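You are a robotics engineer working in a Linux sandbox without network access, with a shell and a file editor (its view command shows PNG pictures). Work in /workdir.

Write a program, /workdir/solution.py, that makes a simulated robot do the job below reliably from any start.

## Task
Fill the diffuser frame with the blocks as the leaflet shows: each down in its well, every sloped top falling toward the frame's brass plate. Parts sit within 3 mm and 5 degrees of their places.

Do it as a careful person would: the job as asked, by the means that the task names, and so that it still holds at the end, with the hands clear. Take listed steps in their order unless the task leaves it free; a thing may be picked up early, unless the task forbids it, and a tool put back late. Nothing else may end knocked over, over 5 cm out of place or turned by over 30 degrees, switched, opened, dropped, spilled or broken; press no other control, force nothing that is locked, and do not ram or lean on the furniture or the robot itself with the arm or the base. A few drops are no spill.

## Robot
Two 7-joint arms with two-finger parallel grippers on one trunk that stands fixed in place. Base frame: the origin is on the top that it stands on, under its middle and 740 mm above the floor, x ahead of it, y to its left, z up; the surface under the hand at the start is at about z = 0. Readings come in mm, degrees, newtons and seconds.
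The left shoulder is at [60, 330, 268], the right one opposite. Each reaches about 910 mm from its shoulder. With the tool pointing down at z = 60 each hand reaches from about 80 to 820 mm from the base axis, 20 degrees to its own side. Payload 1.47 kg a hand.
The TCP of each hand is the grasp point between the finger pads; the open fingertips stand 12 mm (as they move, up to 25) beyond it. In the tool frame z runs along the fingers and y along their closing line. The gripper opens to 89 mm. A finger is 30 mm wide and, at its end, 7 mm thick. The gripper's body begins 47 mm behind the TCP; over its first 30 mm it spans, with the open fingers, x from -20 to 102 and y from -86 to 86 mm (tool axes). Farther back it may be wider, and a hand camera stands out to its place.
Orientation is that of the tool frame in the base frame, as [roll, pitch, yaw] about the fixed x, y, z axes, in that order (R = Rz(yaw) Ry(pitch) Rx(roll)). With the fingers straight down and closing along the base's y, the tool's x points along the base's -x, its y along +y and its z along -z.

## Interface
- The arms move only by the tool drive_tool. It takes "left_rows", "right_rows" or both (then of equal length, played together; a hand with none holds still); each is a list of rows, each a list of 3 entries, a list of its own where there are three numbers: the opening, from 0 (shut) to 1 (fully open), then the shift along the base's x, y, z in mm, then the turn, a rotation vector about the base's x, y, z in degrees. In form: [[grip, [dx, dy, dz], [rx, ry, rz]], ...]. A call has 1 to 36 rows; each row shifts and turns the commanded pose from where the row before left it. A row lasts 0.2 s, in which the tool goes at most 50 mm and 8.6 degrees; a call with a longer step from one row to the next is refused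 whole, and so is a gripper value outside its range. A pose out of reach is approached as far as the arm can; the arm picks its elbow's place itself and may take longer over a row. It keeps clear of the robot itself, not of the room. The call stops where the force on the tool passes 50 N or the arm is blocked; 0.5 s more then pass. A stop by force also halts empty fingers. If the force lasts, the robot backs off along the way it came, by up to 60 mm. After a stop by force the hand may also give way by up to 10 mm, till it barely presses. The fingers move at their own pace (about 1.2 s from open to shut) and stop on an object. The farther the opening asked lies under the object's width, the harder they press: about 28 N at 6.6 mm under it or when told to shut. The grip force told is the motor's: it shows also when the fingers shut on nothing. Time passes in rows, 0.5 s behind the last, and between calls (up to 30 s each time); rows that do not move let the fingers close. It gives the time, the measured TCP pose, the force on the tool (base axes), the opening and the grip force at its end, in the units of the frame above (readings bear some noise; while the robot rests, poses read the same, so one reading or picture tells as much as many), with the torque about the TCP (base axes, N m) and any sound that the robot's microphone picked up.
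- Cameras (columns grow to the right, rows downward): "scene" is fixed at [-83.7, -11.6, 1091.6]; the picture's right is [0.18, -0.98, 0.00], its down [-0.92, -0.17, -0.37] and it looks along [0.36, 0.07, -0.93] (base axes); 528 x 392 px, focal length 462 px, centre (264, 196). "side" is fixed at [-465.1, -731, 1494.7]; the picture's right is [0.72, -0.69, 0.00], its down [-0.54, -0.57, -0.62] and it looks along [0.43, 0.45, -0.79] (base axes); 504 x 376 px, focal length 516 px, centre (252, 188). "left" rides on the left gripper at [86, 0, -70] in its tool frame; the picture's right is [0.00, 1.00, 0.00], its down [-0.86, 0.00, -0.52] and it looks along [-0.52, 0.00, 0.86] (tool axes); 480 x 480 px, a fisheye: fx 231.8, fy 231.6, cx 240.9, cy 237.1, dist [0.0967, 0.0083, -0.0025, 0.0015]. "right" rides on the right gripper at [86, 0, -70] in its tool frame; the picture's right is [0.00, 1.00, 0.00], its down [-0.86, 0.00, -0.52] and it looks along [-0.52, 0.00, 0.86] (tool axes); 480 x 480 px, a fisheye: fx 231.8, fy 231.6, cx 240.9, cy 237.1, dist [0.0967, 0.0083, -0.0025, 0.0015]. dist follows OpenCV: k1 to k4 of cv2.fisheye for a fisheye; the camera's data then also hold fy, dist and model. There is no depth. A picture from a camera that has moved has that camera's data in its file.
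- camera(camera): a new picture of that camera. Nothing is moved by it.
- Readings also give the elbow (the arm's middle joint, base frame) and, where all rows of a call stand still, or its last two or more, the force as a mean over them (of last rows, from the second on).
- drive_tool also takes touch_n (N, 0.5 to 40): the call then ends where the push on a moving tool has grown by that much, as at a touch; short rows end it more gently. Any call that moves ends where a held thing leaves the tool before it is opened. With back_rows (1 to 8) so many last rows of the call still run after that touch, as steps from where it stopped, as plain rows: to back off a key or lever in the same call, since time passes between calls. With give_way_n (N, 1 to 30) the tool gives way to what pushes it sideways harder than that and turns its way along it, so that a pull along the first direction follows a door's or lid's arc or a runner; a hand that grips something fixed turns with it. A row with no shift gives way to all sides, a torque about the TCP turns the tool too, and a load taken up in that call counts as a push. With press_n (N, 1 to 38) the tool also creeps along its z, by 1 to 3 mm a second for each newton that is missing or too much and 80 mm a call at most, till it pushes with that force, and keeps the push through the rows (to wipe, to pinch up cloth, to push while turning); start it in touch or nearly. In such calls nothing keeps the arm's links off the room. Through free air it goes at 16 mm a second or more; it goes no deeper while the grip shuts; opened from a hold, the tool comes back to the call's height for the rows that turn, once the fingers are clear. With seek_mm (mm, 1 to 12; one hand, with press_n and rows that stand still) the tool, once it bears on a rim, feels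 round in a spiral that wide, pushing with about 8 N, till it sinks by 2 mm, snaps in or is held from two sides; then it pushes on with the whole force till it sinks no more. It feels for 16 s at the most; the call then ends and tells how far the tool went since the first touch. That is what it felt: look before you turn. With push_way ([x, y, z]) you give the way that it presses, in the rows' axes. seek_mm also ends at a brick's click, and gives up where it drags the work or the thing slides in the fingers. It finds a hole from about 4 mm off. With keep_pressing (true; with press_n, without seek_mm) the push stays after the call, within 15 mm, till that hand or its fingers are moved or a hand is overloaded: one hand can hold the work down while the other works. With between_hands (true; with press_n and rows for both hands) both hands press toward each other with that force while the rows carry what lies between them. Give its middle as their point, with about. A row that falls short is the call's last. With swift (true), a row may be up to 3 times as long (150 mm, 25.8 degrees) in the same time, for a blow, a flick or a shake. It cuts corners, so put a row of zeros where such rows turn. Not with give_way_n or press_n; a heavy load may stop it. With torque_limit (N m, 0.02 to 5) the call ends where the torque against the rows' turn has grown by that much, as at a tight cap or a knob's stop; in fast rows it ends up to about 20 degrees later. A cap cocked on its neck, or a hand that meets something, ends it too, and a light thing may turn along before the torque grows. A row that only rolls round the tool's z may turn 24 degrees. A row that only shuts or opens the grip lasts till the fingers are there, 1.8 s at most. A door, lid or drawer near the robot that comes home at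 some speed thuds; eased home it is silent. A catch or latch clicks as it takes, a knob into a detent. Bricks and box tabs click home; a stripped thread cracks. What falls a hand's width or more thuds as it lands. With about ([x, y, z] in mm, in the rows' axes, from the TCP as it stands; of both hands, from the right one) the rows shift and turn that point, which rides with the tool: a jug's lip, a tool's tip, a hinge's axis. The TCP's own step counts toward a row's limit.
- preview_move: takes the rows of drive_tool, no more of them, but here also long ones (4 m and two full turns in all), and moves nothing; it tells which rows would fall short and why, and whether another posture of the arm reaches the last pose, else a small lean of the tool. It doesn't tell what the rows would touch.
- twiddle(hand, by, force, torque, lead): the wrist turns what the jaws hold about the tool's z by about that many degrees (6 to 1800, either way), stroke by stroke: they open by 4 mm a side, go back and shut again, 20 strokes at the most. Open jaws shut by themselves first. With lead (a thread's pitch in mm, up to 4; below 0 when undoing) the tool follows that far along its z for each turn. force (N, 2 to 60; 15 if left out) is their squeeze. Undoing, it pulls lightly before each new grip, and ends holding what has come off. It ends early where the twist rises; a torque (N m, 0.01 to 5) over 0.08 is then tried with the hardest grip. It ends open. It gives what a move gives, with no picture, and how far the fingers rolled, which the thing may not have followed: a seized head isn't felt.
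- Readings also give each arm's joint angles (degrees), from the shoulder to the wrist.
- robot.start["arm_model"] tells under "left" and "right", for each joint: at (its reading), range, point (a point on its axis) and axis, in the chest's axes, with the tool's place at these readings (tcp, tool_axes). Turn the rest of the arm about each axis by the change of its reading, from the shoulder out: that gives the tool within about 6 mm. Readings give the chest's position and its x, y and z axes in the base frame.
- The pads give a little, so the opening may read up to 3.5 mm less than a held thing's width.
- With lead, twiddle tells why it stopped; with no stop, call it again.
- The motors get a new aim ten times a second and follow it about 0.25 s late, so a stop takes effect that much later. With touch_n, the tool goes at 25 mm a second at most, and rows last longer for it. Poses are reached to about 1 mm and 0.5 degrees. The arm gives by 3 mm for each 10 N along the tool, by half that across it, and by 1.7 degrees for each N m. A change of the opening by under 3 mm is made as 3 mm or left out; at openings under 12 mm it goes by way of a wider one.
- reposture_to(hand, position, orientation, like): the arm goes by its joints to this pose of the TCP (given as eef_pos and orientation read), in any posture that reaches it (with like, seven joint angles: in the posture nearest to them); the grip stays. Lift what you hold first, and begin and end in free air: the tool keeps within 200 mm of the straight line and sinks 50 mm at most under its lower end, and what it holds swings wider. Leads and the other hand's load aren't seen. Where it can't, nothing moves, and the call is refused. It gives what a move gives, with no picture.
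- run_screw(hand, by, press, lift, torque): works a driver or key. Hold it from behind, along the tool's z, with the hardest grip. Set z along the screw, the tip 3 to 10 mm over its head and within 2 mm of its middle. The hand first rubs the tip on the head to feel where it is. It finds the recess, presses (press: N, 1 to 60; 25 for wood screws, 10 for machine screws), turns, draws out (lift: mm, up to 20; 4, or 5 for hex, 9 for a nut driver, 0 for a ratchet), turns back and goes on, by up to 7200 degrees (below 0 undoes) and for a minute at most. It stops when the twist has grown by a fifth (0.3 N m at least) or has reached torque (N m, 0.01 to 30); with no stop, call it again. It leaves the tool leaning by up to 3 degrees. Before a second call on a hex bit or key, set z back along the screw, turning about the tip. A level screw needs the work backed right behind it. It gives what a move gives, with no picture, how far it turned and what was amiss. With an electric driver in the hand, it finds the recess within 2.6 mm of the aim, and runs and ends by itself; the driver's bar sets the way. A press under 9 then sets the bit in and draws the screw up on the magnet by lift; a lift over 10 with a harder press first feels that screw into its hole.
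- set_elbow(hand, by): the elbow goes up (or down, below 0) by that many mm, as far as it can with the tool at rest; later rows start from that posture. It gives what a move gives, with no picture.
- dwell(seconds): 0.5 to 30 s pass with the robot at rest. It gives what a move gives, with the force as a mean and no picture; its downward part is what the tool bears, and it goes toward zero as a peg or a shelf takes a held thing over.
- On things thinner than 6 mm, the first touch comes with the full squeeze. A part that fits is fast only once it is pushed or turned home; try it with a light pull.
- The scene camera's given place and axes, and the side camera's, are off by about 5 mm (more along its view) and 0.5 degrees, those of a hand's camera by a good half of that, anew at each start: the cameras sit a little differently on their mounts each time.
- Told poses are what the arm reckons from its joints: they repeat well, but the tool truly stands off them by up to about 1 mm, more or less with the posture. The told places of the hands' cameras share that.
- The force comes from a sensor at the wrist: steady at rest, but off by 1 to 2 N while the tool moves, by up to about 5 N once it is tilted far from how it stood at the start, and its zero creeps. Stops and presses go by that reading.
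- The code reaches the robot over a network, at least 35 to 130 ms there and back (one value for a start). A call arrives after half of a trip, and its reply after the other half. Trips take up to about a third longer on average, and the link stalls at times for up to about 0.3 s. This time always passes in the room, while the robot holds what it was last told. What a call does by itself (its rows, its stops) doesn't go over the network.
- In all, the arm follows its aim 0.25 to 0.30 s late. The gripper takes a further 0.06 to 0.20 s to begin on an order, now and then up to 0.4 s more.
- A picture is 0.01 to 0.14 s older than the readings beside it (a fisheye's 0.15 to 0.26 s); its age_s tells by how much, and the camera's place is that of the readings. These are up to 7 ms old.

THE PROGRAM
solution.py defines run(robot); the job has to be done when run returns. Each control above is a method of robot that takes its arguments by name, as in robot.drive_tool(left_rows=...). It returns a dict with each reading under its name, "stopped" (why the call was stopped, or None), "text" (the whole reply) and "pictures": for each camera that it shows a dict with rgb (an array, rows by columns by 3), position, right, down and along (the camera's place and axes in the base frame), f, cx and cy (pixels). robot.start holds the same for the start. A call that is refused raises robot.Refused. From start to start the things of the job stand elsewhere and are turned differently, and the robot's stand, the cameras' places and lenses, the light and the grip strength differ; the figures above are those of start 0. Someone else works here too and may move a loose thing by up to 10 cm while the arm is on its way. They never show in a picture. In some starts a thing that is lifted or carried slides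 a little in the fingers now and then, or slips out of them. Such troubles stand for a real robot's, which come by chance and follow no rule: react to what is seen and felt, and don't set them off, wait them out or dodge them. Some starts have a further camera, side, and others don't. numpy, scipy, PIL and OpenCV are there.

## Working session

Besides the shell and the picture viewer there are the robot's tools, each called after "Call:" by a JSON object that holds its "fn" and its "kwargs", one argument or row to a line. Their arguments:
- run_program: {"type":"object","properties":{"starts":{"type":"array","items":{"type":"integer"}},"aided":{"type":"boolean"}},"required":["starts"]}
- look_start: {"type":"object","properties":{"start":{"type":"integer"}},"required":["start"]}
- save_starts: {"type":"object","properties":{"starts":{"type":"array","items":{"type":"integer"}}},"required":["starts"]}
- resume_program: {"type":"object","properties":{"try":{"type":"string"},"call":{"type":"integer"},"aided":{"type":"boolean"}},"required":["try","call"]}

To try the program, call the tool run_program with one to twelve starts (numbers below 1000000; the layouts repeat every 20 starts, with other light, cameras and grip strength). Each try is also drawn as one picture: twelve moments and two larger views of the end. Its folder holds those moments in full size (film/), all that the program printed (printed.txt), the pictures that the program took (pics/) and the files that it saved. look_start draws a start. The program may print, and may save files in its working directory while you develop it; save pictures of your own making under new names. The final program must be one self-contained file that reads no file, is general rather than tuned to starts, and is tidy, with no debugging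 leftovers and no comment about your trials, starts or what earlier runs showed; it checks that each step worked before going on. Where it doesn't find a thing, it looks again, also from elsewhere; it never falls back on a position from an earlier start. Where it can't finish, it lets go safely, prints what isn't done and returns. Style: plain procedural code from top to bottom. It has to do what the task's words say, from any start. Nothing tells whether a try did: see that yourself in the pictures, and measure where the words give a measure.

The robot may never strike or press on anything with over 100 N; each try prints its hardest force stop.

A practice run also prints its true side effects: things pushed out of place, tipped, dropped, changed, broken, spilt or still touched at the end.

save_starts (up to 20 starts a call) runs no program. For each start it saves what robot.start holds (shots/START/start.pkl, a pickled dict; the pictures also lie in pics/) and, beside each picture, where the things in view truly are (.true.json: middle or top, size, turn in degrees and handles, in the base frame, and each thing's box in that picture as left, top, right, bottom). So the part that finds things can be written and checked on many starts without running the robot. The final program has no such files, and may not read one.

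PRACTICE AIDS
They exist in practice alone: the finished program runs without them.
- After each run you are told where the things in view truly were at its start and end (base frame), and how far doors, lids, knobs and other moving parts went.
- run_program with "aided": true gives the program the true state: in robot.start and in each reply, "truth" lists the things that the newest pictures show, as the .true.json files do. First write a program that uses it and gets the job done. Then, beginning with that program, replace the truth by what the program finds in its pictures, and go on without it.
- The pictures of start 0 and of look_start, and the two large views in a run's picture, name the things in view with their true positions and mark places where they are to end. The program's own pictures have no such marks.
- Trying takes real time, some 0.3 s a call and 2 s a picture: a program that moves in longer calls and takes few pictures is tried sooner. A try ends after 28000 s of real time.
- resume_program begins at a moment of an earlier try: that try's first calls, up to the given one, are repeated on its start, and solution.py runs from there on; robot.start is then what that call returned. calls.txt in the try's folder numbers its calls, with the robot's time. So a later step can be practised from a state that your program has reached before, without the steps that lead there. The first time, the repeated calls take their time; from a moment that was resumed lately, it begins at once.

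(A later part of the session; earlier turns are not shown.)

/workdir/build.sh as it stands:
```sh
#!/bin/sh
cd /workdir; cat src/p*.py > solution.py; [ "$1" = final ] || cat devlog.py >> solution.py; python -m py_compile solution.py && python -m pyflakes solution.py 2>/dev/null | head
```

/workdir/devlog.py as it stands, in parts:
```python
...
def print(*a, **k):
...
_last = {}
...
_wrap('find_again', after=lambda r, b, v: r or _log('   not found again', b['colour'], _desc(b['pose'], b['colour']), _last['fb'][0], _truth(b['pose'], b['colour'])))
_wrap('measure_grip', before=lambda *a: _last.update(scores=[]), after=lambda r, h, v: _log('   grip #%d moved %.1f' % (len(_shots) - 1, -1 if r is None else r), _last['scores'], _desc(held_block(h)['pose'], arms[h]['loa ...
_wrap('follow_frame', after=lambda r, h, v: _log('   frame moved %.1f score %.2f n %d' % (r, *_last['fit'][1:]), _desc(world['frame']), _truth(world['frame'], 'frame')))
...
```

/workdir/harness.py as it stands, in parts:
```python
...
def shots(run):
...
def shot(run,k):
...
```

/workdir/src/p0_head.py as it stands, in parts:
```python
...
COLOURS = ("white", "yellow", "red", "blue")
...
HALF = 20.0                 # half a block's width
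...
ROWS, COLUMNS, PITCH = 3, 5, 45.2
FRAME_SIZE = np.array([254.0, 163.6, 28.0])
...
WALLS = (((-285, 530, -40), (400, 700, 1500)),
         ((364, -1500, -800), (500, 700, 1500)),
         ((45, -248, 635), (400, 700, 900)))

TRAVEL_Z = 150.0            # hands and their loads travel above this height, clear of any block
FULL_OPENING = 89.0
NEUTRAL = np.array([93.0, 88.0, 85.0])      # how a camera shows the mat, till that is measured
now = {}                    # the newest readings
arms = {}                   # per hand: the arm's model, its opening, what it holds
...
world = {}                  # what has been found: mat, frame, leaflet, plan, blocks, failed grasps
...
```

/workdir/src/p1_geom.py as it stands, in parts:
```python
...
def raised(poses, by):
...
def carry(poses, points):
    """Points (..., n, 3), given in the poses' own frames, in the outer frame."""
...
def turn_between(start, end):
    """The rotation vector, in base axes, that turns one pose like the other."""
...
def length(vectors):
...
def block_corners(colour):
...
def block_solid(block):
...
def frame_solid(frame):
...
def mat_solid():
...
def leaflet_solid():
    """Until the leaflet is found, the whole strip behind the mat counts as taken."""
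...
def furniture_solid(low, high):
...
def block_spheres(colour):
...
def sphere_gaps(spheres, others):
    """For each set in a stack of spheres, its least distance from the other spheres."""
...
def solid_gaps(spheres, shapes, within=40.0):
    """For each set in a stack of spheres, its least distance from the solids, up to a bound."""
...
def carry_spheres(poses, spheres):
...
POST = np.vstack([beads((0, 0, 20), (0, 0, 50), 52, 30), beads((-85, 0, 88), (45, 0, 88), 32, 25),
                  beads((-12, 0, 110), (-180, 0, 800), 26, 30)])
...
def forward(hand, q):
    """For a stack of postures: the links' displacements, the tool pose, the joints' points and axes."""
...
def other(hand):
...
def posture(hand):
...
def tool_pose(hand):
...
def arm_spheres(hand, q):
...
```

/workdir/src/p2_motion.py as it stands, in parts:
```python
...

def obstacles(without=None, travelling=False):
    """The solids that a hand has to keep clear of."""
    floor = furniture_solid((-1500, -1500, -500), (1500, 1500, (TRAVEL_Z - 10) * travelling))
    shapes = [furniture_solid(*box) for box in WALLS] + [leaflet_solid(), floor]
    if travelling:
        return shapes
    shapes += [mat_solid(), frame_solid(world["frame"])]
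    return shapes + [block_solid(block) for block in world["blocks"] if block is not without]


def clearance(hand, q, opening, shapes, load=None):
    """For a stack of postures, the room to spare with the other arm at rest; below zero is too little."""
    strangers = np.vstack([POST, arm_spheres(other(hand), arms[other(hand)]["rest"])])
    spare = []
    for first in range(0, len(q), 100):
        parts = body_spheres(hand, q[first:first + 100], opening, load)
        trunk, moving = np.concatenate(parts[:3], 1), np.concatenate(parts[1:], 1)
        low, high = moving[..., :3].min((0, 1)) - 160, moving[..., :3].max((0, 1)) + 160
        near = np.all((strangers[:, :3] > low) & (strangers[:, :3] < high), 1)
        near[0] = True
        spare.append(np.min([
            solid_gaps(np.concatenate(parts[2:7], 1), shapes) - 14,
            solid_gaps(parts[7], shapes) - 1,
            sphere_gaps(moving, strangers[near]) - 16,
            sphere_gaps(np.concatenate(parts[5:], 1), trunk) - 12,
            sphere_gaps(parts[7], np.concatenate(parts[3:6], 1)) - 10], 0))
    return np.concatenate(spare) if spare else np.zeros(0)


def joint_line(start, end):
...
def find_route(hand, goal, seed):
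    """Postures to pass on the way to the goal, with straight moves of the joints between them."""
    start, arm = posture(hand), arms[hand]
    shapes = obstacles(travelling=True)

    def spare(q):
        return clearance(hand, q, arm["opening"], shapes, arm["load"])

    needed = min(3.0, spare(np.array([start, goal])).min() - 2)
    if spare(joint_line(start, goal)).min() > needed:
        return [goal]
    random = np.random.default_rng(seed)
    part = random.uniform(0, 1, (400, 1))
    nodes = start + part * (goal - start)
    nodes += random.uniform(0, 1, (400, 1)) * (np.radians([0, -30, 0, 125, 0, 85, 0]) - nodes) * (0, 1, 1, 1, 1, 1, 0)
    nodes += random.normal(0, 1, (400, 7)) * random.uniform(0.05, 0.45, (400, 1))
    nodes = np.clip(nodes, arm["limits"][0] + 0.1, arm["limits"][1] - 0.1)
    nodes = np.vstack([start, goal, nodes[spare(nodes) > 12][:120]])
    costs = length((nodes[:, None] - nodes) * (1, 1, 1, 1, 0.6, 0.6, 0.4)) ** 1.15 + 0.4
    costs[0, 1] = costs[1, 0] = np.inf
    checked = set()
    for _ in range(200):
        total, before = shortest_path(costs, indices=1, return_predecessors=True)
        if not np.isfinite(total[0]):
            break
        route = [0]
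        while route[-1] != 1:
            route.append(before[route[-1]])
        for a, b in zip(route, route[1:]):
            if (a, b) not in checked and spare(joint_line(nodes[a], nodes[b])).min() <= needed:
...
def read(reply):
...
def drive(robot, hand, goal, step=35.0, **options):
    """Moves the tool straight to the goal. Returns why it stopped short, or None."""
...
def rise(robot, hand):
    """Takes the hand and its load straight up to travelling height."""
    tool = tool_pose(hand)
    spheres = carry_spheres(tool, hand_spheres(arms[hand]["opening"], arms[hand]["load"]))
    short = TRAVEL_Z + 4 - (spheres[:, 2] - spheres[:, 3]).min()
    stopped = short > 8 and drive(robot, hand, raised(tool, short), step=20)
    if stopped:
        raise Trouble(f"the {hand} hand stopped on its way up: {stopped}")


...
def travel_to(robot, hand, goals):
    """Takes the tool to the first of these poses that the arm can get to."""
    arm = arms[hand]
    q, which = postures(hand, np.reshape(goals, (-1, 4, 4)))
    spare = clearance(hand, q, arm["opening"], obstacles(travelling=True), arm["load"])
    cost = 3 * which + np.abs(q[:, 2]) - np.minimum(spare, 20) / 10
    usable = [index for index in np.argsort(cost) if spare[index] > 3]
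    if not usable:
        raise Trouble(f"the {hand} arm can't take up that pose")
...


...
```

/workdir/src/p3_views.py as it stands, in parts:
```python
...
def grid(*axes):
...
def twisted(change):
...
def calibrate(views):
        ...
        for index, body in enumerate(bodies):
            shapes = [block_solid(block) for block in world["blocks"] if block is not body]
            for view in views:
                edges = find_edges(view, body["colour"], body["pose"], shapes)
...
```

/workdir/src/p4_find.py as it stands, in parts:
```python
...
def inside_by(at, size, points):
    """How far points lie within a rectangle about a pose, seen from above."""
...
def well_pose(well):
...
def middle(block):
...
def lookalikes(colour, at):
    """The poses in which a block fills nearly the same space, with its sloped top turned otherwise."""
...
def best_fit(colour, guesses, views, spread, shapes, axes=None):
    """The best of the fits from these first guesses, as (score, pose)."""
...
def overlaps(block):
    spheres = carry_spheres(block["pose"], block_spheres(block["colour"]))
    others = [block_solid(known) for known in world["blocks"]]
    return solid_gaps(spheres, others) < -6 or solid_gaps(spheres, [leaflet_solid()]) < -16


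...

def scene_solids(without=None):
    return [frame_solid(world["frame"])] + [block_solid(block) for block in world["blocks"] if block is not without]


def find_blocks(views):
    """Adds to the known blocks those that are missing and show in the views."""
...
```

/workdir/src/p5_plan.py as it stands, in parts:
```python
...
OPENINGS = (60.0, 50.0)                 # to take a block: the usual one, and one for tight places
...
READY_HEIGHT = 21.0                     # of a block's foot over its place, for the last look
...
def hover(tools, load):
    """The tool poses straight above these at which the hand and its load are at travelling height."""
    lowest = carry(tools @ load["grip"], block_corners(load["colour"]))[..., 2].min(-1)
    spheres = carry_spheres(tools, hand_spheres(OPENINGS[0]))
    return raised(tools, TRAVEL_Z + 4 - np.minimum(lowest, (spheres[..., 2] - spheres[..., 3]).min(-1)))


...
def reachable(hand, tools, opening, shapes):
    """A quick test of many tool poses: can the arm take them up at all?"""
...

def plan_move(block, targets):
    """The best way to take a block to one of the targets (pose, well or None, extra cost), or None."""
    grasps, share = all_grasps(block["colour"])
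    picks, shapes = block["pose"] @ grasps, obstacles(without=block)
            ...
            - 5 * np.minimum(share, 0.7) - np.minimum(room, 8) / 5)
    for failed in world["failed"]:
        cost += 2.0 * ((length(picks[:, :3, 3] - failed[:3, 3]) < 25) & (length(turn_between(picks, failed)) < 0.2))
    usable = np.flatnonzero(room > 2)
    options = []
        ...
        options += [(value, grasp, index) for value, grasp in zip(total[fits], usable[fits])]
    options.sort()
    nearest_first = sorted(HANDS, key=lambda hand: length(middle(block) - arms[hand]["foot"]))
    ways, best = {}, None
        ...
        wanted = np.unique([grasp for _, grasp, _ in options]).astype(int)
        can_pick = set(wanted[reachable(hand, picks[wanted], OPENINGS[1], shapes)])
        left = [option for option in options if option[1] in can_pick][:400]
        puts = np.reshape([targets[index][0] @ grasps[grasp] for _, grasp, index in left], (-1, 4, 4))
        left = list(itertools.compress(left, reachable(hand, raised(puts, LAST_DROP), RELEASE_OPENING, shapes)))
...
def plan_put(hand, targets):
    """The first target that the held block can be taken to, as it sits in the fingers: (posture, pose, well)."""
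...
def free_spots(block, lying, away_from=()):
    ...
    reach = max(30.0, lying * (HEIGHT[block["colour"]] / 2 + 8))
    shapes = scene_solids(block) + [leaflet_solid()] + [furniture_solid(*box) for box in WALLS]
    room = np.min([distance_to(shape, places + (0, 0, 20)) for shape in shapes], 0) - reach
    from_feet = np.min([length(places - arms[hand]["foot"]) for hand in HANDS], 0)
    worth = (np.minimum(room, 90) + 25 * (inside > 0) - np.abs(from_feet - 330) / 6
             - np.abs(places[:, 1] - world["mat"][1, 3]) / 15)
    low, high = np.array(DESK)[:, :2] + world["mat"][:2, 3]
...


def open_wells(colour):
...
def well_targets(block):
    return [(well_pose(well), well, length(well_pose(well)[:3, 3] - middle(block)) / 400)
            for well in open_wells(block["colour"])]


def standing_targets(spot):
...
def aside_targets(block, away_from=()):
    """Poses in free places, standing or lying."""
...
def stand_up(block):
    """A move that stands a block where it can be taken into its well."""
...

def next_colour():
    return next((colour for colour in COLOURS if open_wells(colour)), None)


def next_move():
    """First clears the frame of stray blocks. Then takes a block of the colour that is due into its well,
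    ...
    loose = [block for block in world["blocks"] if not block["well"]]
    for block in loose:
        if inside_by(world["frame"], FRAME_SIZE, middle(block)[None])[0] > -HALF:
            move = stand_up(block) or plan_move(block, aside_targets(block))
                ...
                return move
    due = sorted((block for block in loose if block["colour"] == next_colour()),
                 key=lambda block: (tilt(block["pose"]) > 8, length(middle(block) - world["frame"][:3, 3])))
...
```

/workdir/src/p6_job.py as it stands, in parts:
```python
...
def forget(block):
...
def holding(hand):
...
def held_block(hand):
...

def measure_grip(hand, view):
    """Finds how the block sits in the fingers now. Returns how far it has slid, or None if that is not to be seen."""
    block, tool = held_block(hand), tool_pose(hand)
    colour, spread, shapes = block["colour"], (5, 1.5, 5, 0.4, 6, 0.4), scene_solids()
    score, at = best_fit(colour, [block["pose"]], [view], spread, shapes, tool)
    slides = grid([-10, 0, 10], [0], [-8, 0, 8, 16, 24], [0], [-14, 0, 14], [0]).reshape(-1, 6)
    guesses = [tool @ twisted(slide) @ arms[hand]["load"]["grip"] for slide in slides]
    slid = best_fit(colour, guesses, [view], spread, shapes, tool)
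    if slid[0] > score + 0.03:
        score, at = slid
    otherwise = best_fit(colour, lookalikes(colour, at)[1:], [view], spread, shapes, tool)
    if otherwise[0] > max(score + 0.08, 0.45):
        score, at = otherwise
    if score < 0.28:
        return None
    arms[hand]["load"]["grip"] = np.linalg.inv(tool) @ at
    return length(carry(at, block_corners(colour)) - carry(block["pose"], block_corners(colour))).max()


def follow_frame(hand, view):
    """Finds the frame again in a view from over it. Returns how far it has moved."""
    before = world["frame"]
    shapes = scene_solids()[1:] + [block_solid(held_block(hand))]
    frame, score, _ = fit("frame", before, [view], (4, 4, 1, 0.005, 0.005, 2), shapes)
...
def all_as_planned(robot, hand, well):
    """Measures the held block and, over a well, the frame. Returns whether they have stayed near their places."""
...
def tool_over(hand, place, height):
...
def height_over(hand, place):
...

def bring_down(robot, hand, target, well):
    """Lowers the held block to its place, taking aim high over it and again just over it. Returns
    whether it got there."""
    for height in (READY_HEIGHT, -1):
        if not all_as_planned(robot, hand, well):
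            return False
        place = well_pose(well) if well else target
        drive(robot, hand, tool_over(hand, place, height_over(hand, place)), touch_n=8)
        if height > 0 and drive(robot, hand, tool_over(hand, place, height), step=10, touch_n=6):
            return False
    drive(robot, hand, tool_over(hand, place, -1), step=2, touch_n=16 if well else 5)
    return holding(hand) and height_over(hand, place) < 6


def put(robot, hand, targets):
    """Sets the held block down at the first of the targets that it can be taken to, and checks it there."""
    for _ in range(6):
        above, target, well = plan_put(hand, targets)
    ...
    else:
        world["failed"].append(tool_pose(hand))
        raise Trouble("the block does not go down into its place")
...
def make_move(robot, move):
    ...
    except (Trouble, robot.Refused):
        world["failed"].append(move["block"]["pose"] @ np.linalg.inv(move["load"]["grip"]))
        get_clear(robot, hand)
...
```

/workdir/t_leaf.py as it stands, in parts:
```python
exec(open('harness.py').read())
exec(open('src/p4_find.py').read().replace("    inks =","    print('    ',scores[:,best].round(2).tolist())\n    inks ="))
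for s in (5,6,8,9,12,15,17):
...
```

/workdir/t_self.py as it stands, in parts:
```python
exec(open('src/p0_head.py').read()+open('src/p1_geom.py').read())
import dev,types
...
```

```bash
cd /workdir; cat > t_dbg.py <<'E'
exec(open('harness.py').read())
v=shot('012_start15',68)
print('drop at',forward('right',np.radians([[41.0, -2.0, 10.0, 121.0, 1.0, 61.0, 58.0]]))[1][0,:3,3], arms['right']['load'] and 1)
S=shots('012_start19')
for k in range(58,64):
    v=shot('012_start19',k); h=v['camera']; o=other(h)
    print(k,h,now[h+'_eef_pos'],now[o+'_eef_pos'],now[h+'_joint angles'], sphere_gaps(arm_spheres(h,posture(h))[None],arm_spheres(o,posture(o))).round(1))
v=shot('012_start19',62)
for q in ([45,54,61,67,-61,85,-79],[15,-11,20,116,-29,101,-42]):
    print(sphere_gaps(arm_spheres('right',np.radians(q))[None],arm_spheres('left',arms['left']['rest'])))
E
python t_dbg.py; grep -n "^ *[0-9]* .*\(51[0-9]\|520\)\." runs/012_start19/calls.txt | cut -c1-200 | tail -8; grep "MOVE red right" runs/012_start15/log.txt | head -2 | cut -c1-150
```

```text
drop at [344.3  25.7 217.5] None
58 left [176.1, 430.6, 80.0] [282.2, -389.2, 340.3] [-16.2, -45.6, -21.2, 176.5, -22.9, 63.9, -8.5] [385.8]
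59 left [266.7, 306.9, 186.6] [282.1, -389.4, 340.3] [3.8, -38.8, 1.1, 155.5, 1.9, 78.2, 3.8] [410.1]
60 left [266.9, 307.1, 63.1] [282.2, -389.2, 340.3] [3.9, -21.3, 1.2, 166.9, 2.5, 49.8, 3.0] [409.5]
61 left [266.8, 306.9, 180.4] [282.2, -389.2, 340.3] [3.7, -39.1, 1.2, 156.7, 1.9, 76.7, 3.9] [410.1]
62 right [257.7, 306.9, 186.8] [282.1, 390.0, 340.0] [46.3, 52.8, 57.8, 66.4, -58.0, 84.1, -80.2] [20.7]
63 right [252.3, -487.4, 293.3] [282.0, 390.0, 340.0] [-38.4, -46.6, -0.6, 144.0, -0.4, 82.7, 0.7] [367.]
[19.8]
[373.4]
279:279 510.6 s reposture_to
280:280 512.9 s reposture_to
281:281 514.1 s drive_tool
282:282 515.2 s dwell
283:283 515.3 s camera
284:284 516.3 s drive_tool
285:285 519.9 s drive_tool
[ 502| 489] MOVE red right (319.5 -178.0 55.9) yaw 5.7 tilt 0.0 lean 0>0 across depth 56 open 60 cost -4.6 -> (2, 0)
[ 546| 518] MOVE red right (414.2 -178.0 55.9) yaw -177.5 tilt 0.0 lean 0>0 along depth 51 open 60 cost -4.3 -> (0, -1)
```

```bash
cd /workdir; cat t_plan.py; cat > t_dbg.py <<'E'
exec(open('harness.py').read())
v=shot('012_start14',89)
print(v['camera'],now['left_joint angles'],now['left_eef_pos'],arms['left']['load'] is not None)
v=shot('012_start14',88)
b=min(world['blocks'],key=lambda b:length(middle(b)-(83,471,20)))
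m=plan_move(b,standing_targets(np.array([333.6,-154.3,8])))
print(m['hand'],np.degrees(m['above']),m['cost'])
forget(b); arms['left']['load']=m['load']; arms['left']['opening']=40
above,_,_=plan_put('left',[(m['target'],None,0)])
print(np.degrees(above))
now['left_joint angles']=np.degrees(m['above'])
sp=lambda q: clearance('left',q,40,obstacles(travelling=True),m['load'])
print(sp(joint_line(m['above'],above)).round().tolist())
for s in range(4): t=time.time(); r=find_route('left',above,s); print(None if r is None else np.degrees(r),time.time()-t)
E
python t_dbg.py
```

```text
exec(open('harness.py').read())
PLAN={(float(c-2),float(1-r)):{'r':'red','w':'white','b':'blue','y':'yellow'}[k] for r,row in enumerate(['rwbyw','ybwbr','wyrwy']) for c,k in enumerate(row)}
def prep():
    for h in HANDS:
        q,w=postures(h,around_foot(h,[-15,0,10],230,340)); sp=clearance(h,q,89,obstacles(travelling=True)); arms[h]['rest']=q[np.argmin(np.where(sp>3,3*w+np.abs(q[:,2]),99))]
def sim(verb=False,limit=40):
    blocks=world['blocks']
    for n in range(limit):
        colour=next_colour()
        if not colour: return n
        t=time.time(); m=next_move()
        if not m: print('  STUCK',colour,[desc(b['pose'],colour) for b in blocks if b['colour']==colour and not b['well']]); return None
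        b=m['block']; G=np.linalg.inv(m['load']['grip']); P=b['pose']@G; X=turned('x',180)
        tip=(G@pose((0,0,24)))[2,3]
        if not m['well'] or tilt(P@X)>20 or m['cost']>-1.5 or verb: print('  %-6s %-5s'%(b['colour'],m['hand']),'%4.0f %4.0f t%2.0f'%(*middle(b)[:2],tilt(b['pose'])),'lean %3.0f>%3.0f'%(tilt(P@X),tilt(m['target']@G@X)),'d %2.0f o %d c %.1f'%(HEIGHT[b['colour']]-tip,m['opening'],m['cost']),tuple(map(int,m['well'])) if m['well'] else '%4.0f %4.0f t%2.0f'%(*m['target'][:2,3],tilt(m['target'])),'%.0fs'%(time.time()-t))
        b['pose']=m['target']; b['well']=m['well']
    print('  LOOP')
if __name__=='__main__':
  for s in sys.argv[1:]:
    if '_' in s:
        shot(s,17)
    else:
        s=int(s); setup(s); mounts.clear(); f=f'/tmp/blocks{s}.pkl'
        import os
        if not os.path.exists(f):
            V=load_views(glob.glob(f'runs/00[56]_start{s}/shots.pkl')[0]); calibrate(V); find_blocks(V); pickle.dump(world['blocks'],open(f,'wb'))
        world.update(plan=PLAN,failed=[],blocks=pickle.load(open(f,'rb')),leaflet=behind_mat()@pose((-30,5,0))); prep()
    print(s); print('  moves',sim())
left [-27.1, -54.0, -0.7, 147.3, -0.4, 86.6, -7.0] [251.6, 432.0, 293.6] False
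left [-122.6  -35.2   -1.9  159.4   21.3   95.4 -153.3] -3.4545623422344445
[ 44.7  47.7   1.1  53.8  31.7 110.2  48.2]
[12.0, 15.0, 18.0, 21.0, 23.0, 26.0, 21.0, 11.0, 2.0, -8.0, -18.0, -28.0, -38.0, -46.0, -56.0, -65.0, -76.0, -81.0, -90.0, -99.0, -110.0, -122.0, -132.0, -135.0, -137.0, -138.0, -137.0, -136.0, -135.0, -135.0, -136.0, -137.0, -138.0, -137.0, -134.0, -131.0, -127.0, -122.0, -117.0, -111.0, -104.0, -97.0, -89.0, -81.0, -72.0, -62.0, -52.0, -41.0, -31.0, -22.0, -13.0, -3.0, 8.0, 19.0, 26.0, 25.0, 23.0, 22.0, 19.0, 10.0, 5.0, -0.0, -7.0, -13.0, -18.0, -23.0, -26.0, -30.0, -32.0, -34.0, -35.0, -35.0, -34.0, -33.0, -31.0, -28.0, -25.0, -20.0, -15.0, -9.0, -3.0, 5.0, 13.0, 22.0, 23.0, 21.0, 19.0, 17.0, 16.0, 14.0, 12.0]
None 4.865792751312256
None 4.636678695678711
None 4.418112277984619
None 3.87930965423584
```

```bash
cd /workdir; python - <<'E'
p='src/p2_motion.py'; s=open(p).read()
old=s[s.index("    part = random.uniform(0, 1, (400, 1))"):s.index("    nodes = np.clip(nodes")]
new='''    along, inward, pull, scatter = random.uniform(0, 1, (4, 800, 1))
    folded = np.radians([0, -30, 0, 125, 0, 85, 0]) + inward * np.radians([0, -30, 0, 40, 0, -10, 0])
    nodes = start + along * (goal - start)
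    nodes += np.sqrt(pull) * (folded - nodes) * (0, 1, 1, 1, 1, 1, 0)
    nodes += (0.04 + 0.4 * scatter ** 2) * random.normal(0, 1, nodes.shape) * (1, 1, 1, 1, 1, 1, 2)
'''
s=s.replace(old,new).replace("nodes[spare(nodes) > 12][:120]","nodes[spare(nodes) > 12][:120 + 40 * seed]").replace("for _ in range(200):","for _ in range(200 + 100 * seed):")
open(p,'w').write(s)
p='src/p1_geom.py'; s=open(p).read()
s=s.replace('''    strangers = np.vstack([POST, arm_spheres(other(hand), arms[other(hand)]["rest"])])''','''    strangers = np.vstack([POST, arm_spheres(other(hand), arms[other(hand)]["rest"]) + (0, 0, 0, 35)])''').replace("- 160, moving","- 200, moving").replace("+ 160\n","+ 200\n")
open(p,'w').write(s)
E
sed -i 's/m=plan_move(b,standing_targets(np.array(\[333.6,-154.3,8\])))/m=plan_move(b,standing_targets(np.array([333.6,-100,8])))/; /print(sp(joint_line/d' t_dbg.py; python t_dbg.py
```

```text
left [-27.1, -54.0, -0.7, 147.3, -0.4, 86.6, -7.0] [251.6, 432.0, 293.6] False
left [-115.3  -52.7   -1.   164.3   18.1   92.    37.3] -3.5580573827702375
[ 78.6   3.4   1.2 129.2 -72.9  63.2 125.8]
[[ -8.4 -34.2  -0.8 146.4 -14.6  78.6  91.4]
 [ 78.6   3.4   1.2 129.2 -72.9  63.2 125.8]] 0.4633808135986328
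[[-39.5 -43.3  -4.7 151.7  -7.2  80.7  68.1]
 [ 78.6   3.4   1.2 129.2 -72.9  63.2 125.8]] 0.3844921588897705
[[-26.8 -42.2  -0.5 149.9 -10.6  81.2  79.1]
 [ 78.6   3.4   1.2 129.2 -72.9  63.2 125.8]] 0.48566222190856934
[[-14.7 -34.4  -1.1 145.6 -19.   84.3  93.3]
 [ 78.6   3.4   1.2 129.2 -72.9  63.2 125.8]] 0.3513760566711426
```

```bash
cd /workdir; cat >> t_dbg.py <<'E'
print('old case'); arms['right']['rest']=np.radians([-60,-46,0,144,0,82,0])
now['left_joint angles']=np.array([-122.6,-35.2,-1.9,159.4,21.3,95.4,-153.3]); above=np.radians([44.7,47.7,1.1,53.8,31.7,110.2,48.2])
for s in range(4): t=time.time(); r=find_route('left',above,s); print(None if r is None else len(r),time.time()-t)
E
python t_dbg.py | tail -5
```

```text
old case
2 2.4482321739196777
2 1.1660549640655518
2 2.3079404830932617
2 1.8947861194610596
```

```bash
cd /workdir; python - <<'E'
def sub(p,pairs):
    s=open(p).read()
    for a,b in pairs:
        if isinstance(a,tuple): a=s[s.index(a[0]):s.index(a[1])]
        assert s.count(a)>=1,(p,a)
        s=s.replace(a,b)
    open(p,'w').write(s)
sub('src/p0_head.py',[('''TRAVEL_Z = 150.0            # hands and their loads travel above this height, clear of any block
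''','''TRAVEL_Z = 150.0            # hands travel above this height, clear of any block
CARRY_Z = 185.0             # and above this with a block, which may slide down in the fingers
''')])
sub('src/p1_geom.py',[(("def obstacles(without","def clearance("),'''def room_solids(floor):
    boxes = WALLS + (((-1500, -1500, -500), (1500, 1500, floor)),)
    return [furniture_solid(*box) for box in boxes] + [leaflet_solid()]


def scene_solids(without=None):
    return [frame_solid(world["frame"])] + block_solids(without)


def block_solids(without=None):
    return [block_solid(block) for block in world["blocks"] if block is not without]


def obstacles(without=None):
    """The solids that a hand has to keep clear of at its work."""
    return room_solids(0) + [mat_solid()] + scene_solids(without)


def travel_height(load):
    return CARRY_Z if load else TRAVEL_Z


def travel_bounds(load):
    """The solids that a hand has to keep clear of on its way."""
    return room_solids(travel_height(load) - 10)


''')])
sub('src/p2_motion.py',[('shapes = obstacles(travelling=True)','shapes = travel_bounds(arm["load"])'),
 ('short = TRAVEL_Z + 4 -','short = travel_height(arms[hand]["load"]) + 4 -'),
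 ('obstacles(travelling=True), arm["load"])','travel_bounds(arm["load"]), arm["load"])')])
sub('src/p3_views.py',[('''            shapes = [block_solid(block) for block in world["blocks"] if block is not body]
''','''            shapes = block_solids(body)
''')])
sub('src/p4_find.py',[(("def scene_solids(","def find_blocks("),''),
 ('''    others = [block_solid(known) for known in world["blocks"]]
    return solid_gaps(spheres, others) < -6''','''    return solid_gaps(spheres, block_solids()) < -6''')])
sub('src/p5_plan.py',[('are at travelling height."""','are at carrying height."""'),('raised(tools, TRAVEL_Z + 4 -','raised(tools, CARRY_Z + 4 -'),
 ('obstacles(travelling=True)','travel_bounds(load)'),
 ('''def plan_move(block, targets):
    """The best way to take a block to one of the targets (pose, well or None, extra cost), or None."""
''','''def uncovered(block, at):
    """Whether a block can go straight up from a pose, or down to it, without meeting another."""
    spheres = carry_spheres(raised(at, np.arange(10, 130, 10)), block_spheres(block["colour"]))
    return solid_gaps(spheres, block_solids(block)).min() > -4


def failures(hand, tools):
    """How often this hand has failed at about these poses."""
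    count = np.zeros(len(tools))
    for which, failed in world["failed"]:
        if which == hand:
            count += (length(tools[:, :3, 3] - failed[:3, 3]) < 30) & (length(turn_between(tools, failed)) < 0.3)
    return count


def plan_move(block, targets):
    """The best way to take a block to one of the targets (pose, well or None, extra cost), or None."""
    if not uncovered(block, block["pose"]):
        return None
'''),
 (('    for failed in world["failed"]:\n        cost += 2.0','    usable = np.flatnonzero(room > 2)'),''),
 ('''    options.sort()
''',''),
 ('''        can_pick = set(wanted[reachable(hand, picks[wanted], OPENINGS[1], shapes)])
        left = [option for option in options if option[1] in can_pick][:400]
''','''        failed = failures(hand, picks)
        can_pick = set(wanted[reachable(hand, picks[wanted], OPENINGS[1], shapes) & (failed[wanted] < 3)])
        left = sorted((value + 1.5 * failed[grasp] ** 2, grasp, index)
                      for value, grasp, index in options if grasp in can_pick)[:400]
'''),
 ('''    shapes = scene_solids(block) + [leaflet_solid()] + [furniture_solid(*box) for box in WALLS]
''','''    shapes = scene_solids(block) + room_solids(-400)
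'''),
 ('''             - np.abs(places[:, 1] - world["mat"][1, 3]) / 15)''','''             - np.abs(places[:, 1] - world["mat"][1, 3]) / 15 - length(places - middle(block)) / 25)'''),
 ('''    for failed in world["failed"]:
        worth''','''    for _, failed in world["failed"]:
        worth'''),
 ('''            for well in open_wells(block["colour"])]''','''            for well in open_wells(block["colour"]) if uncovered(block, well_pose(well))]'''),
 (("def next_colour():","def next_move():"),'''def off_frame(block):
    return stand_up(block) or plan_move(block, aside_targets(block))


def make_room(block):
    """A move that takes away a neighbour, seated or not, that keeps the hand from a block."""
    blocks = world["blocks"]
    near = sorted(blocks, key=lambda known: length((middle(known) - middle(block))[:2]))[1:8]
    for group in itertools.chain(*(itertools.combinations(near, count) for count in (1, 2, len(near)))):
        world["blocks"] = [known for known in blocks if not any(known is member for member in group)]
        helps = plan_move(block, aside_targets(block))
        world["blocks"] = blocks
        for neighbour in group if helps else ():
            move = off_frame(neighbour)
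            if move:
                return move
    return None


def next_colour():
    return next((colour for colour in COLOURS if open_wells(colour)), None)


'''),
 (('''    for block in loose:
        if inside_by''','''    due = sorted('''),'''    strays = [block for block in loose if inside_by(world["frame"], FRAME_SIZE, middle(block)[None])[0] > -HALF]
    for step, block in itertools.product((off_frame, make_room), strays):
        move = step(block)
        if move:
            return move
''')])
sub('src/p6_job.py',[(("def measure_grip(","def follow_frame("),'''def measure_grip(hand, view):
    """Finds how the block sits in the fingers now. Returns how far it has slid, or None if that is not to be seen."""
    load, tool = arms[hand]["load"], tool_pose(hand)
    colour, before = load["colour"], tool @ load["grip"]
    spread, shapes = (5, 1.5, 5, 0.4, 6, 0.4), scene_solids()

    def slid(at):
        return length(carry(at, block_corners(colour)) - carry(before, block_corners(colour))).max()

    slides = grid(np.arange(-24, 25, 8), [0], np.arange(-8, 33, 8), [0], [-14, 0, 14], [0]).reshape(-1, 6)
    fits = [best_fit(colour, [tool @ twisted(slide) @ load["grip"]], [view], spread, shapes, tool)
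            for slide in slides if length(slide[:3]) < 35]
    score, at = max(fits, key=lambda pair: pair[0] - slid(pair[1]) / 300 - max(0, (pair[1] - before)[2, 3]) / 150)
    otherwise = best_fit(colour, lookalikes(colour, at)[1:], [view], spread, shapes, tool)
    if otherwise[0] > max(score + 0.1, 0.5):
        score, at = otherwise
    if score < 0.28:
        return None
    load["grip"] = np.linalg.inv(tool) @ at
    return slid(at)


'''),
 ('shapes = scene_solids()[1:] + [block_solid(held_block(hand))]','shapes = block_solids() + [block_solid(held_block(hand))]'),
 (("def bring_down(","def put("),'''def bring_down(robot, hand, target, well):
    """Lowers the held block to its place, taking aim high over it and again before its foot goes out
    of sight between its neighbours. Returns whether it got there."""
    tops = [shape["corners"][:, 2].max() - target[2, 3] for shape in block_solids()
            if length((shape["corners"].mean(0) - target[:3, 3])[:2]) < 1.2 * PITCH]
    for height in (max(tops + [READY_HEIGHT]), READY_HEIGHT):
        if not all_as_planned(robot, hand, well):
            return False
        place = well_pose(well) if well else target
        drive(robot, hand, tool_over(hand, place, height_over(hand, place)), touch_n=8)
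        if drive(robot, hand, tool_over(hand, place, height), step=10, touch_n=6):
            return False
    drive(robot, hand, tool_over(hand, place, -1), step=2, touch_n=16 if well else 5)
    return holding(hand) and height_over(hand, place) < 6


'''),
 ('world["failed"].append(tool_pose(hand))','world["failed"].append((hand, tool_pose(hand)))'),
 ('world["failed"].append(move["block"]["pose"] @ np.linalg.inv(move["load"]["grip"]))','world["failed"].append((hand, move["block"]["pose"] @ np.linalg.inv(move["load"]["grip"])))'),
])
sub('t_plan.py',[('obstacles(travelling=True)','travel_bounds(None)'),("        shot(s,17)\n","        r,_,k=s.partition(':'); shot(r,int(k or 17)); world['failed']=[]\n")])
sub('devlog.py',[("-1 if r is None else r), _last['scores'],","-1 if r is None else r), [max(_last['scores'][:-1]), _last['scores'][-1]],")])
E
grep -n "travelling=" src/*; ./build.sh; export OMP_NUM_THREADS=1 OPENBLAS_NUM_THREADS=1
(python t_plan.py 012_start15:130 012_start19 011_start5 012_start14 > /tmp/o1 2>&1 & python t_plan.py 010_start12 010_start9 011_start6 012_start10 012_start16 > /tmp/o2 2>&1; wait); cat /tmp/o1 /tmp/o2
```

```text
src/p2_motion.py:3:def obstacles(without=None, travelling=False):
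src/p2_motion.py:39:    shapes = obstacles(travelling=True)
src/p2_motion.py:156:    spare = clearance(hand, q, arm["opening"], obstacles(travelling=True), arm["load"])
src/p5_plan.py:53:    spare = np.min([spare, clearance(hand, path[-1], opening, obstacles(travelling=True)),
Traceback (most recent call last):
  File "/workdir/t_plan.py", line 21, in <module>
    shot(s,17)
    ~~~~^^^^^^
  File "<string>", line 58, in shot
  File "<string>", line 55, in shots
IndexError: list index out of range
010_start12
  yellow left   192  393 t 0 lean  30> 30 d 33 o 60 c -2.7 (-2, 0) 2s
  red    right  108  -92 t90 lean   0>  0 d 74 o 60 c -4.4  423 -279 t90 4s
  red    right  378 -279 t90 lean  15> 75 d 21 o 60 c -2.9  363 -204 t 0 3s
  blue   right   90 -149 t90 lean  15> 75 d 22 o 60 c -2.6  363 -204 t 0 3s
  moves 18
010_start9
  yellow right  125   -3 t90 lean   0>  0 d 32 o 60 c -3.2   76  103 t90 15s
  yellow left   108  103 t90 lean  45> 45 d 37 o 60 c -3.2  123   43 t 0 2s
  blue   right   78 -207 t90 lean  45> 45 d 34 o 60 c -2.9  333 -152 t 0 4s
  moves 18
011_start6
  blue   right  152 -249 t90 lean  30> 30 d 54 o 60 c -3.5  369  178 t90 11s
  blue   left   369  235 t90 lean  15> 75 d 60 o 60 c -3.3  369  206 t 0 3s
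  moves 17
012_start10
  yellow left   117  465 t90 lean  30> 30 d 27 o 60 c -4.1  259  406 t90 7s
  yellow left   259  374 t90 lean  30> 60 d 36 o 60 c -3.3  124   43 t 0 2s
  red    left   213  577 t90 lean   0>  0 d 74 o 60 c -4.7  379 -167 t90 4s
  red    right  334 -167 t90 lean  15> 75 d 48 o 60 c -3.6  334 -152 t 0 3s
  moves 19
012_start16
  yellow left   195  573 t90 lean  15> 15 d  6 o 60 c -4.2   76  101 t90 13s
  yellow left   109  101 t90 lean  45> 45 d 37 o 60 c -3.2  124   41 t 0 2s
  moves 17Traceback (most recent call last):
  File "<stdin>", line 12, in <module>
  File "<stdin>", line 4, in sub
ValueError: substring not found
```

```bash
cd /workdir; cat > sub.py <<'E'
def sub(p,pairs):
    s=open(p).read()
    for a,b in pairs:
        if isinstance(a,tuple): i=s.index(a[0]); a=s[i:s.index(a[1],i)]
        assert s.count(a)>=1,(p,a)
        s=s.replace(a,b)
    open(p,'w').write(s)
E
grep -n "strangers = " src/*; python - <<'E'
from sub import sub
sub('src/p2_motion.py',[(("def obstacles(without","def clearance("),'''def room_solids(floor):
    boxes = WALLS + (((-1500, -1500, -500), (1500, 1500, floor)),)
    return [furniture_solid(*box) for box in boxes] + [leaflet_solid()]


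def block_solids(without=None):
    return [block_solid(block) for block in world["blocks"] if block is not without]


def scene_solids(without=None):
    return [frame_solid(world["frame"])] + block_solids(without)


def obstacles(without=None):
    """The solids that a hand has to keep clear of at its work."""
    return room_solids(0) + [mat_solid()] + scene_solids(without)


def travel_height(load):
    return CARRY_Z if load else TRAVEL_Z


def travel_bounds(load):
    """The solids that a hand has to keep clear of on its way."""
    return room_solids(travel_height(load) - 10)


'''),('shapes = obstacles(travelling=True)','shapes = travel_bounds(arm["load"])'),
 ('short = TRAVEL_Z + 4 -','short = travel_height(arms[hand]["load"]) + 4 -'),
 ('obstacles(travelling=True), arm["load"])','travel_bounds(arm["load"]), arm["load"])'),
 ('arms[other(hand)]["rest"])])','arms[other(hand)]["rest"]) + (0, 0, 0, 35)])'),("- 160, moving","- 200, moving"),("+ 160\n","+ 200\n")])
sub('src/p3_views.py',[('''            shapes = [block_solid(block) for block in world["blocks"] if block is not body]
''','''            shapes = block_solids(body)
''')])
sub('src/p4_find.py',[(("def scene_solids(","def find_blocks("),''),
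 ('''    others = [block_solid(known) for known in world["blocks"]]
    return solid_gaps(spheres, others) < -6''','''    return solid_gaps(spheres, block_solids()) < -6''')])
sub('src/p5_plan.py',[('are at travelling height."""','are at carrying height."""'),('raised(tools, TRAVEL_Z + 4 -','raised(tools, CARRY_Z + 4 -'),
 ('obstacles(travelling=True)','travel_bounds(load)'),
 ('''def plan_move(block, targets):
    """The best way to take a block to one of the targets (pose, well or None, extra cost), or None."""
''','''def uncovered(block, at):
    """Whether a block can go straight up from a pose, or down to it, without meeting another."""
    spheres = carry_spheres(raised(at, np.arange(10, 130, 10)), block_spheres(block["colour"]))
    return solid_gaps(spheres, block_solids(block)).min() > -4


def failures(hand, tools):
    """How often this hand has failed at about these poses."""
    count = np.zeros(len(tools))
    for which, failed in world["failed"]:
        if which == hand:
            count += (length(tools[:, :3, 3] - failed[:3, 3]) < 30) & (length(turn_between(tools, failed)) < 0.3)
    return count


def plan_move(block, targets):
    """The best way to take a block to one of the targets (pose, well or None, extra cost), or None."""
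    if not uncovered(block, block["pose"]):
        return None
'''),
 (('    for failed in world["failed"]:\n        cost += 2.0','    usable = np.flatnonzero(room > 2)'),''),
 ('''    options.sort()
''',''),
 ('''        can_pick = set(wanted[reachable(hand, picks[wanted], OPENINGS[1], shapes)])
        left = [option for option in options if option[1] in can_pick][:400]
''','''        failed = failures(hand, picks)
        can_pick = set(wanted[reachable(hand, picks[wanted], OPENINGS[1], shapes) & (failed[wanted] < 3)])
        left = sorted((value + 1.5 * failed[grasp] ** 2, grasp, index)
                      for value, grasp, index in options if grasp in can_pick)[:400]
'''),
 ('''    shapes = scene_solids(block) + [leaflet_solid()] + [furniture_solid(*box) for box in WALLS]
''','''    shapes = scene_solids(block) + room_solids(-400)
'''),
 ('''             - np.abs(places[:, 1] - world["mat"][1, 3]) / 15)''','''             - np.abs(places[:, 1] - world["mat"][1, 3]) / 15 - length(places - middle(block)) / 25)'''),
 ('''    for failed in world["failed"]:
        worth''','''    for _, failed in world["failed"]:
        worth'''),
 ('''            for well in open_wells(block["colour"])]''','''            for well in open_wells(block["colour"]) if uncovered(block, well_pose(well))]'''),
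 (("def next_colour():","def next_move():"),'''def off_frame(block):
    return stand_up(block) or plan_move(block, aside_targets(block))


def make_room(block):
    """A move that takes away a neighbour, seated or not, that keeps the hand from a block."""
    blocks = world["blocks"]
    near = sorted(blocks, key=lambda known: length((middle(known) - middle(block))[:2]))[1:8]
    for group in itertools.chain(*(itertools.combinations(near, count) for count in (1, 2, len(near)))):
        world["blocks"] = [known for known in blocks if not any(known is member for member in group)]
        helps = plan_move(block, aside_targets(block))
        world["blocks"] = blocks
        for neighbour in group if helps else ():
            move = off_frame(neighbour)
            if move:
                return move
    return None


def next_colour():
    return next((colour for colour in COLOURS if open_wells(colour)), None)


'''),
 (('''    for block in loose:
        if inside_by''','''    due = sorted('''),'''    strays = [block for block in loose if inside_by(world["frame"], FRAME_SIZE, middle(block)[None])[0] > -HALF]
    for step, block in itertools.product((off_frame, make_room), strays):
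        move = step(block)
        if move:
            return move
''')])
sub('src/p6_job.py',[(("def measure_grip(","def follow_frame("),'''def measure_grip(hand, view):
    """Finds how the block sits in the fingers now. Returns how far it has slid, or None if that is not to be seen."""
    load, tool = arms[hand]["load"], tool_pose(hand)
    colour, before = load["colour"], tool @ load["grip"]
    spread, shapes = (5, 1.5, 5, 0.4, 6, 0.4), scene_solids()

    def slid(at):
        return length(carry(at, block_corners(colour)) - carry(before, block_corners(colour))).max()

    slides = grid(np.arange(-24, 25, 8), [0], np.arange(-8, 33, 8), [0], [-14, 0, 14], [0]).reshape(-1, 6)
    fits = [best_fit(colour, [tool @ twisted(slide) @ load["grip"]], [view], spread, shapes, tool)
            for slide in slides if length(slide[:3]) < 35]
    score, at = max(fits, key=lambda pair: pair[0] - slid(pair[1]) / 300 - max(0, (pair[1] - before)[2, 3]) / 150)
    otherwise = best_fit(colour, lookalikes(colour, at)[1:], [view], spread, shapes, tool)
    if otherwise[0] > max(score + 0.1, 0.5):
        score, at = otherwise
    if score < 0.28:
        return None
    load["grip"] = np.linalg.inv(tool) @ at
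    return slid(at)


'''),
 ('shapes = scene_solids()[1:] + [block_solid(held_block(hand))]','shapes = block_solids() + [block_solid(held_block(hand))]'),
 (("def bring_down(","def put("),'''def bring_down(robot, hand, target, well):
    """Lowers the held block to its place, taking aim high over it and again before its foot goes out
    of sight between its neighbours. Returns whether it got there."""
    tops = [shape["corners"][:, 2].max() - target[2, 3] for shape in block_solids()
            if length((shape["corners"].mean(0) - target[:3, 3])[:2]) < 1.2 * PITCH]
    for height in (max(tops + [READY_HEIGHT]), READY_HEIGHT):
        if not all_as_planned(robot, hand, well):
            return False
        place = well_pose(well) if well else target
        drive(robot, hand, tool_over(hand, place, height_over(hand, place)), touch_n=8)
        if drive(robot, hand, tool_over(hand, place, height), step=10, touch_n=6):
            return False
    drive(robot, hand, tool_over(hand, place, -1), step=2, touch_n=16 if well else 5)
    return holding(hand) and height_over(hand, place) < 6


'''),
 ('world["failed"].append(tool_pose(hand))','world["failed"].append((hand, tool_pose(hand)))'),
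 ('world["failed"].append(move["block"]["pose"] @ np.linalg.inv(move["load"]["grip"]))','world["failed"].append((hand, move["block"]["pose"] @ np.linalg.inv(move["load"]["grip"])))'),
])
sub('t_plan.py',[('obstacles(travelling=True)','travel_bounds(None)'),("        shot(s,17)\n","        r,_,k=s.partition(':'); shot(r,int(k or 17)); world['failed']=[]\n")])
sub('devlog.py',[("-1 if r is None else r), _last['scores'],","-1 if r is None else r), [max(_last['scores'][:-1]), _last['scores'][-1]],")])
E
grep -n "travelling=" src/*; ./build.sh; export OMP_NUM_THREADS=1 OPENBLAS_NUM_THREADS=1
(python t_plan.py 012_start15:130 012_start19 011_start5 012_start14 > /tmp/o1 2>&1 & python t_plan.py 010_start12 010_start9 011_start6 012_start10 012_start16 > /tmp/o2 2>&1; wait); cat /tmp/o1 /tmp/o2
```

```text
src/p2_motion.py:15:    strangers = np.vstack([POST, arm_spheres(other(hand), arms[other(hand)]["rest"])])
012_start15:130
  yellow left   375   57 t 0 lean   0>  0 d 15 o 60 c -3.6  333 -154 t 0 6s
  red    left   329   35 t59 lean   1> 60 d 22 o 60 c -2.4  123   56 t 0 1s
  moves 7
012_start19
  yellow left   174  430 t90 lean  15> 15 d 47 o 60 c -4.2  263  339 t90 17s
  yellow left   263  307 t90 lean  15> 75 d 35 o 60 c -3.6  263  307 t 0 4s
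  moves 17
011_start5
  white  left   223  298 t 0 lean  30> 30 d 19 o 60 c -2.3 (-1, 1) 1s
  yellow left   126  440 t90 lean  30> 30 d 16 o 60 c -4.0  272  480 t90 7s
  yellow left   272  447 t90 lean  30> 60 d 36 o 60 c -3.6  287  462 t 0 2s
  red    left   155  582 t90 lean   0>  0 d 74 o 60 c -4.8  257  492 t90 8s
  red    left   257  447 t90 lean  30> 60 d 48 o 60 c -3.6  287  462 t 0 2s
  blue   right   87 -155 t90 lean  30> 60 d 61 o 60 c -3.6  332 -153 t 0 4s
  moves 20
012_start14
  blue   left    86  470 t90 lean  30> 60 d 61 o 60 c -3.6  379  401 t 0 3s
  moves 16
010_start12
  yellow left   192  393 t 0 lean  30> 30 d 33 o 60 c -2.7 (-2, 0) 2s
  red    right  108  -92 t90 lean   0>  0 d 74 o 60 c -4.4  378 -219 t90 5s
  red    right  333 -219 t90 lean  15> 75 d 48 o 60 c -3.6  363 -204 t 0 3s
  blue   right   90 -149 t90 lean  15> 75 d 22 o 60 c -2.6  363 -204 t 0 4s
  moves 18
010_start9
  yellow left   125   -3 t90 lean   0>  0 d 32 o 60 c -2.5   76  103 t90 27s
  yellow left   108  103 t90 lean  45> 45 d 37 o 60 c -3.2  123   43 t 0 3s
  blue   right   78 -207 t90 lean  45> 45 d 34 o 60 c -2.9  333 -152 t 0 3s
  moves 18
011_start6
  blue   right  152 -249 t90 lean  30> 30 d 54 o 60 c -3.5  442 -349 t90 6s
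  blue   right  384 -349 t90 lean  15> 75 d 15 o 60 c -2.0  384 -304 t 0 3s
  moves 17
012_start10
  yellow left   117  465 t90 lean  30> 30 d 27 o 60 c -4.1  259  406 t90 10s
  yellow left   259  374 t90 lean  30> 60 d 33 o 60 c -3.5  274  358 t 0 2s
  red    left   213  577 t90 lean   0>  0 d 74 o 60 c -4.7  259  493 t90 9s
  red    left   259  449 t90 lean  15> 75 d 48 o 60 c -3.6  304  478 t 0 3s
  moves 19
012_start16
  yellow left   195  573 t90 lean  15> 15 d  6 o 60 c -4.2   76  101 t90 14s
  yellow left   109  101 t90 lean  45> 45 d 37 o 60 c -3.2  124   41 t 0 3s
  moves 17
```

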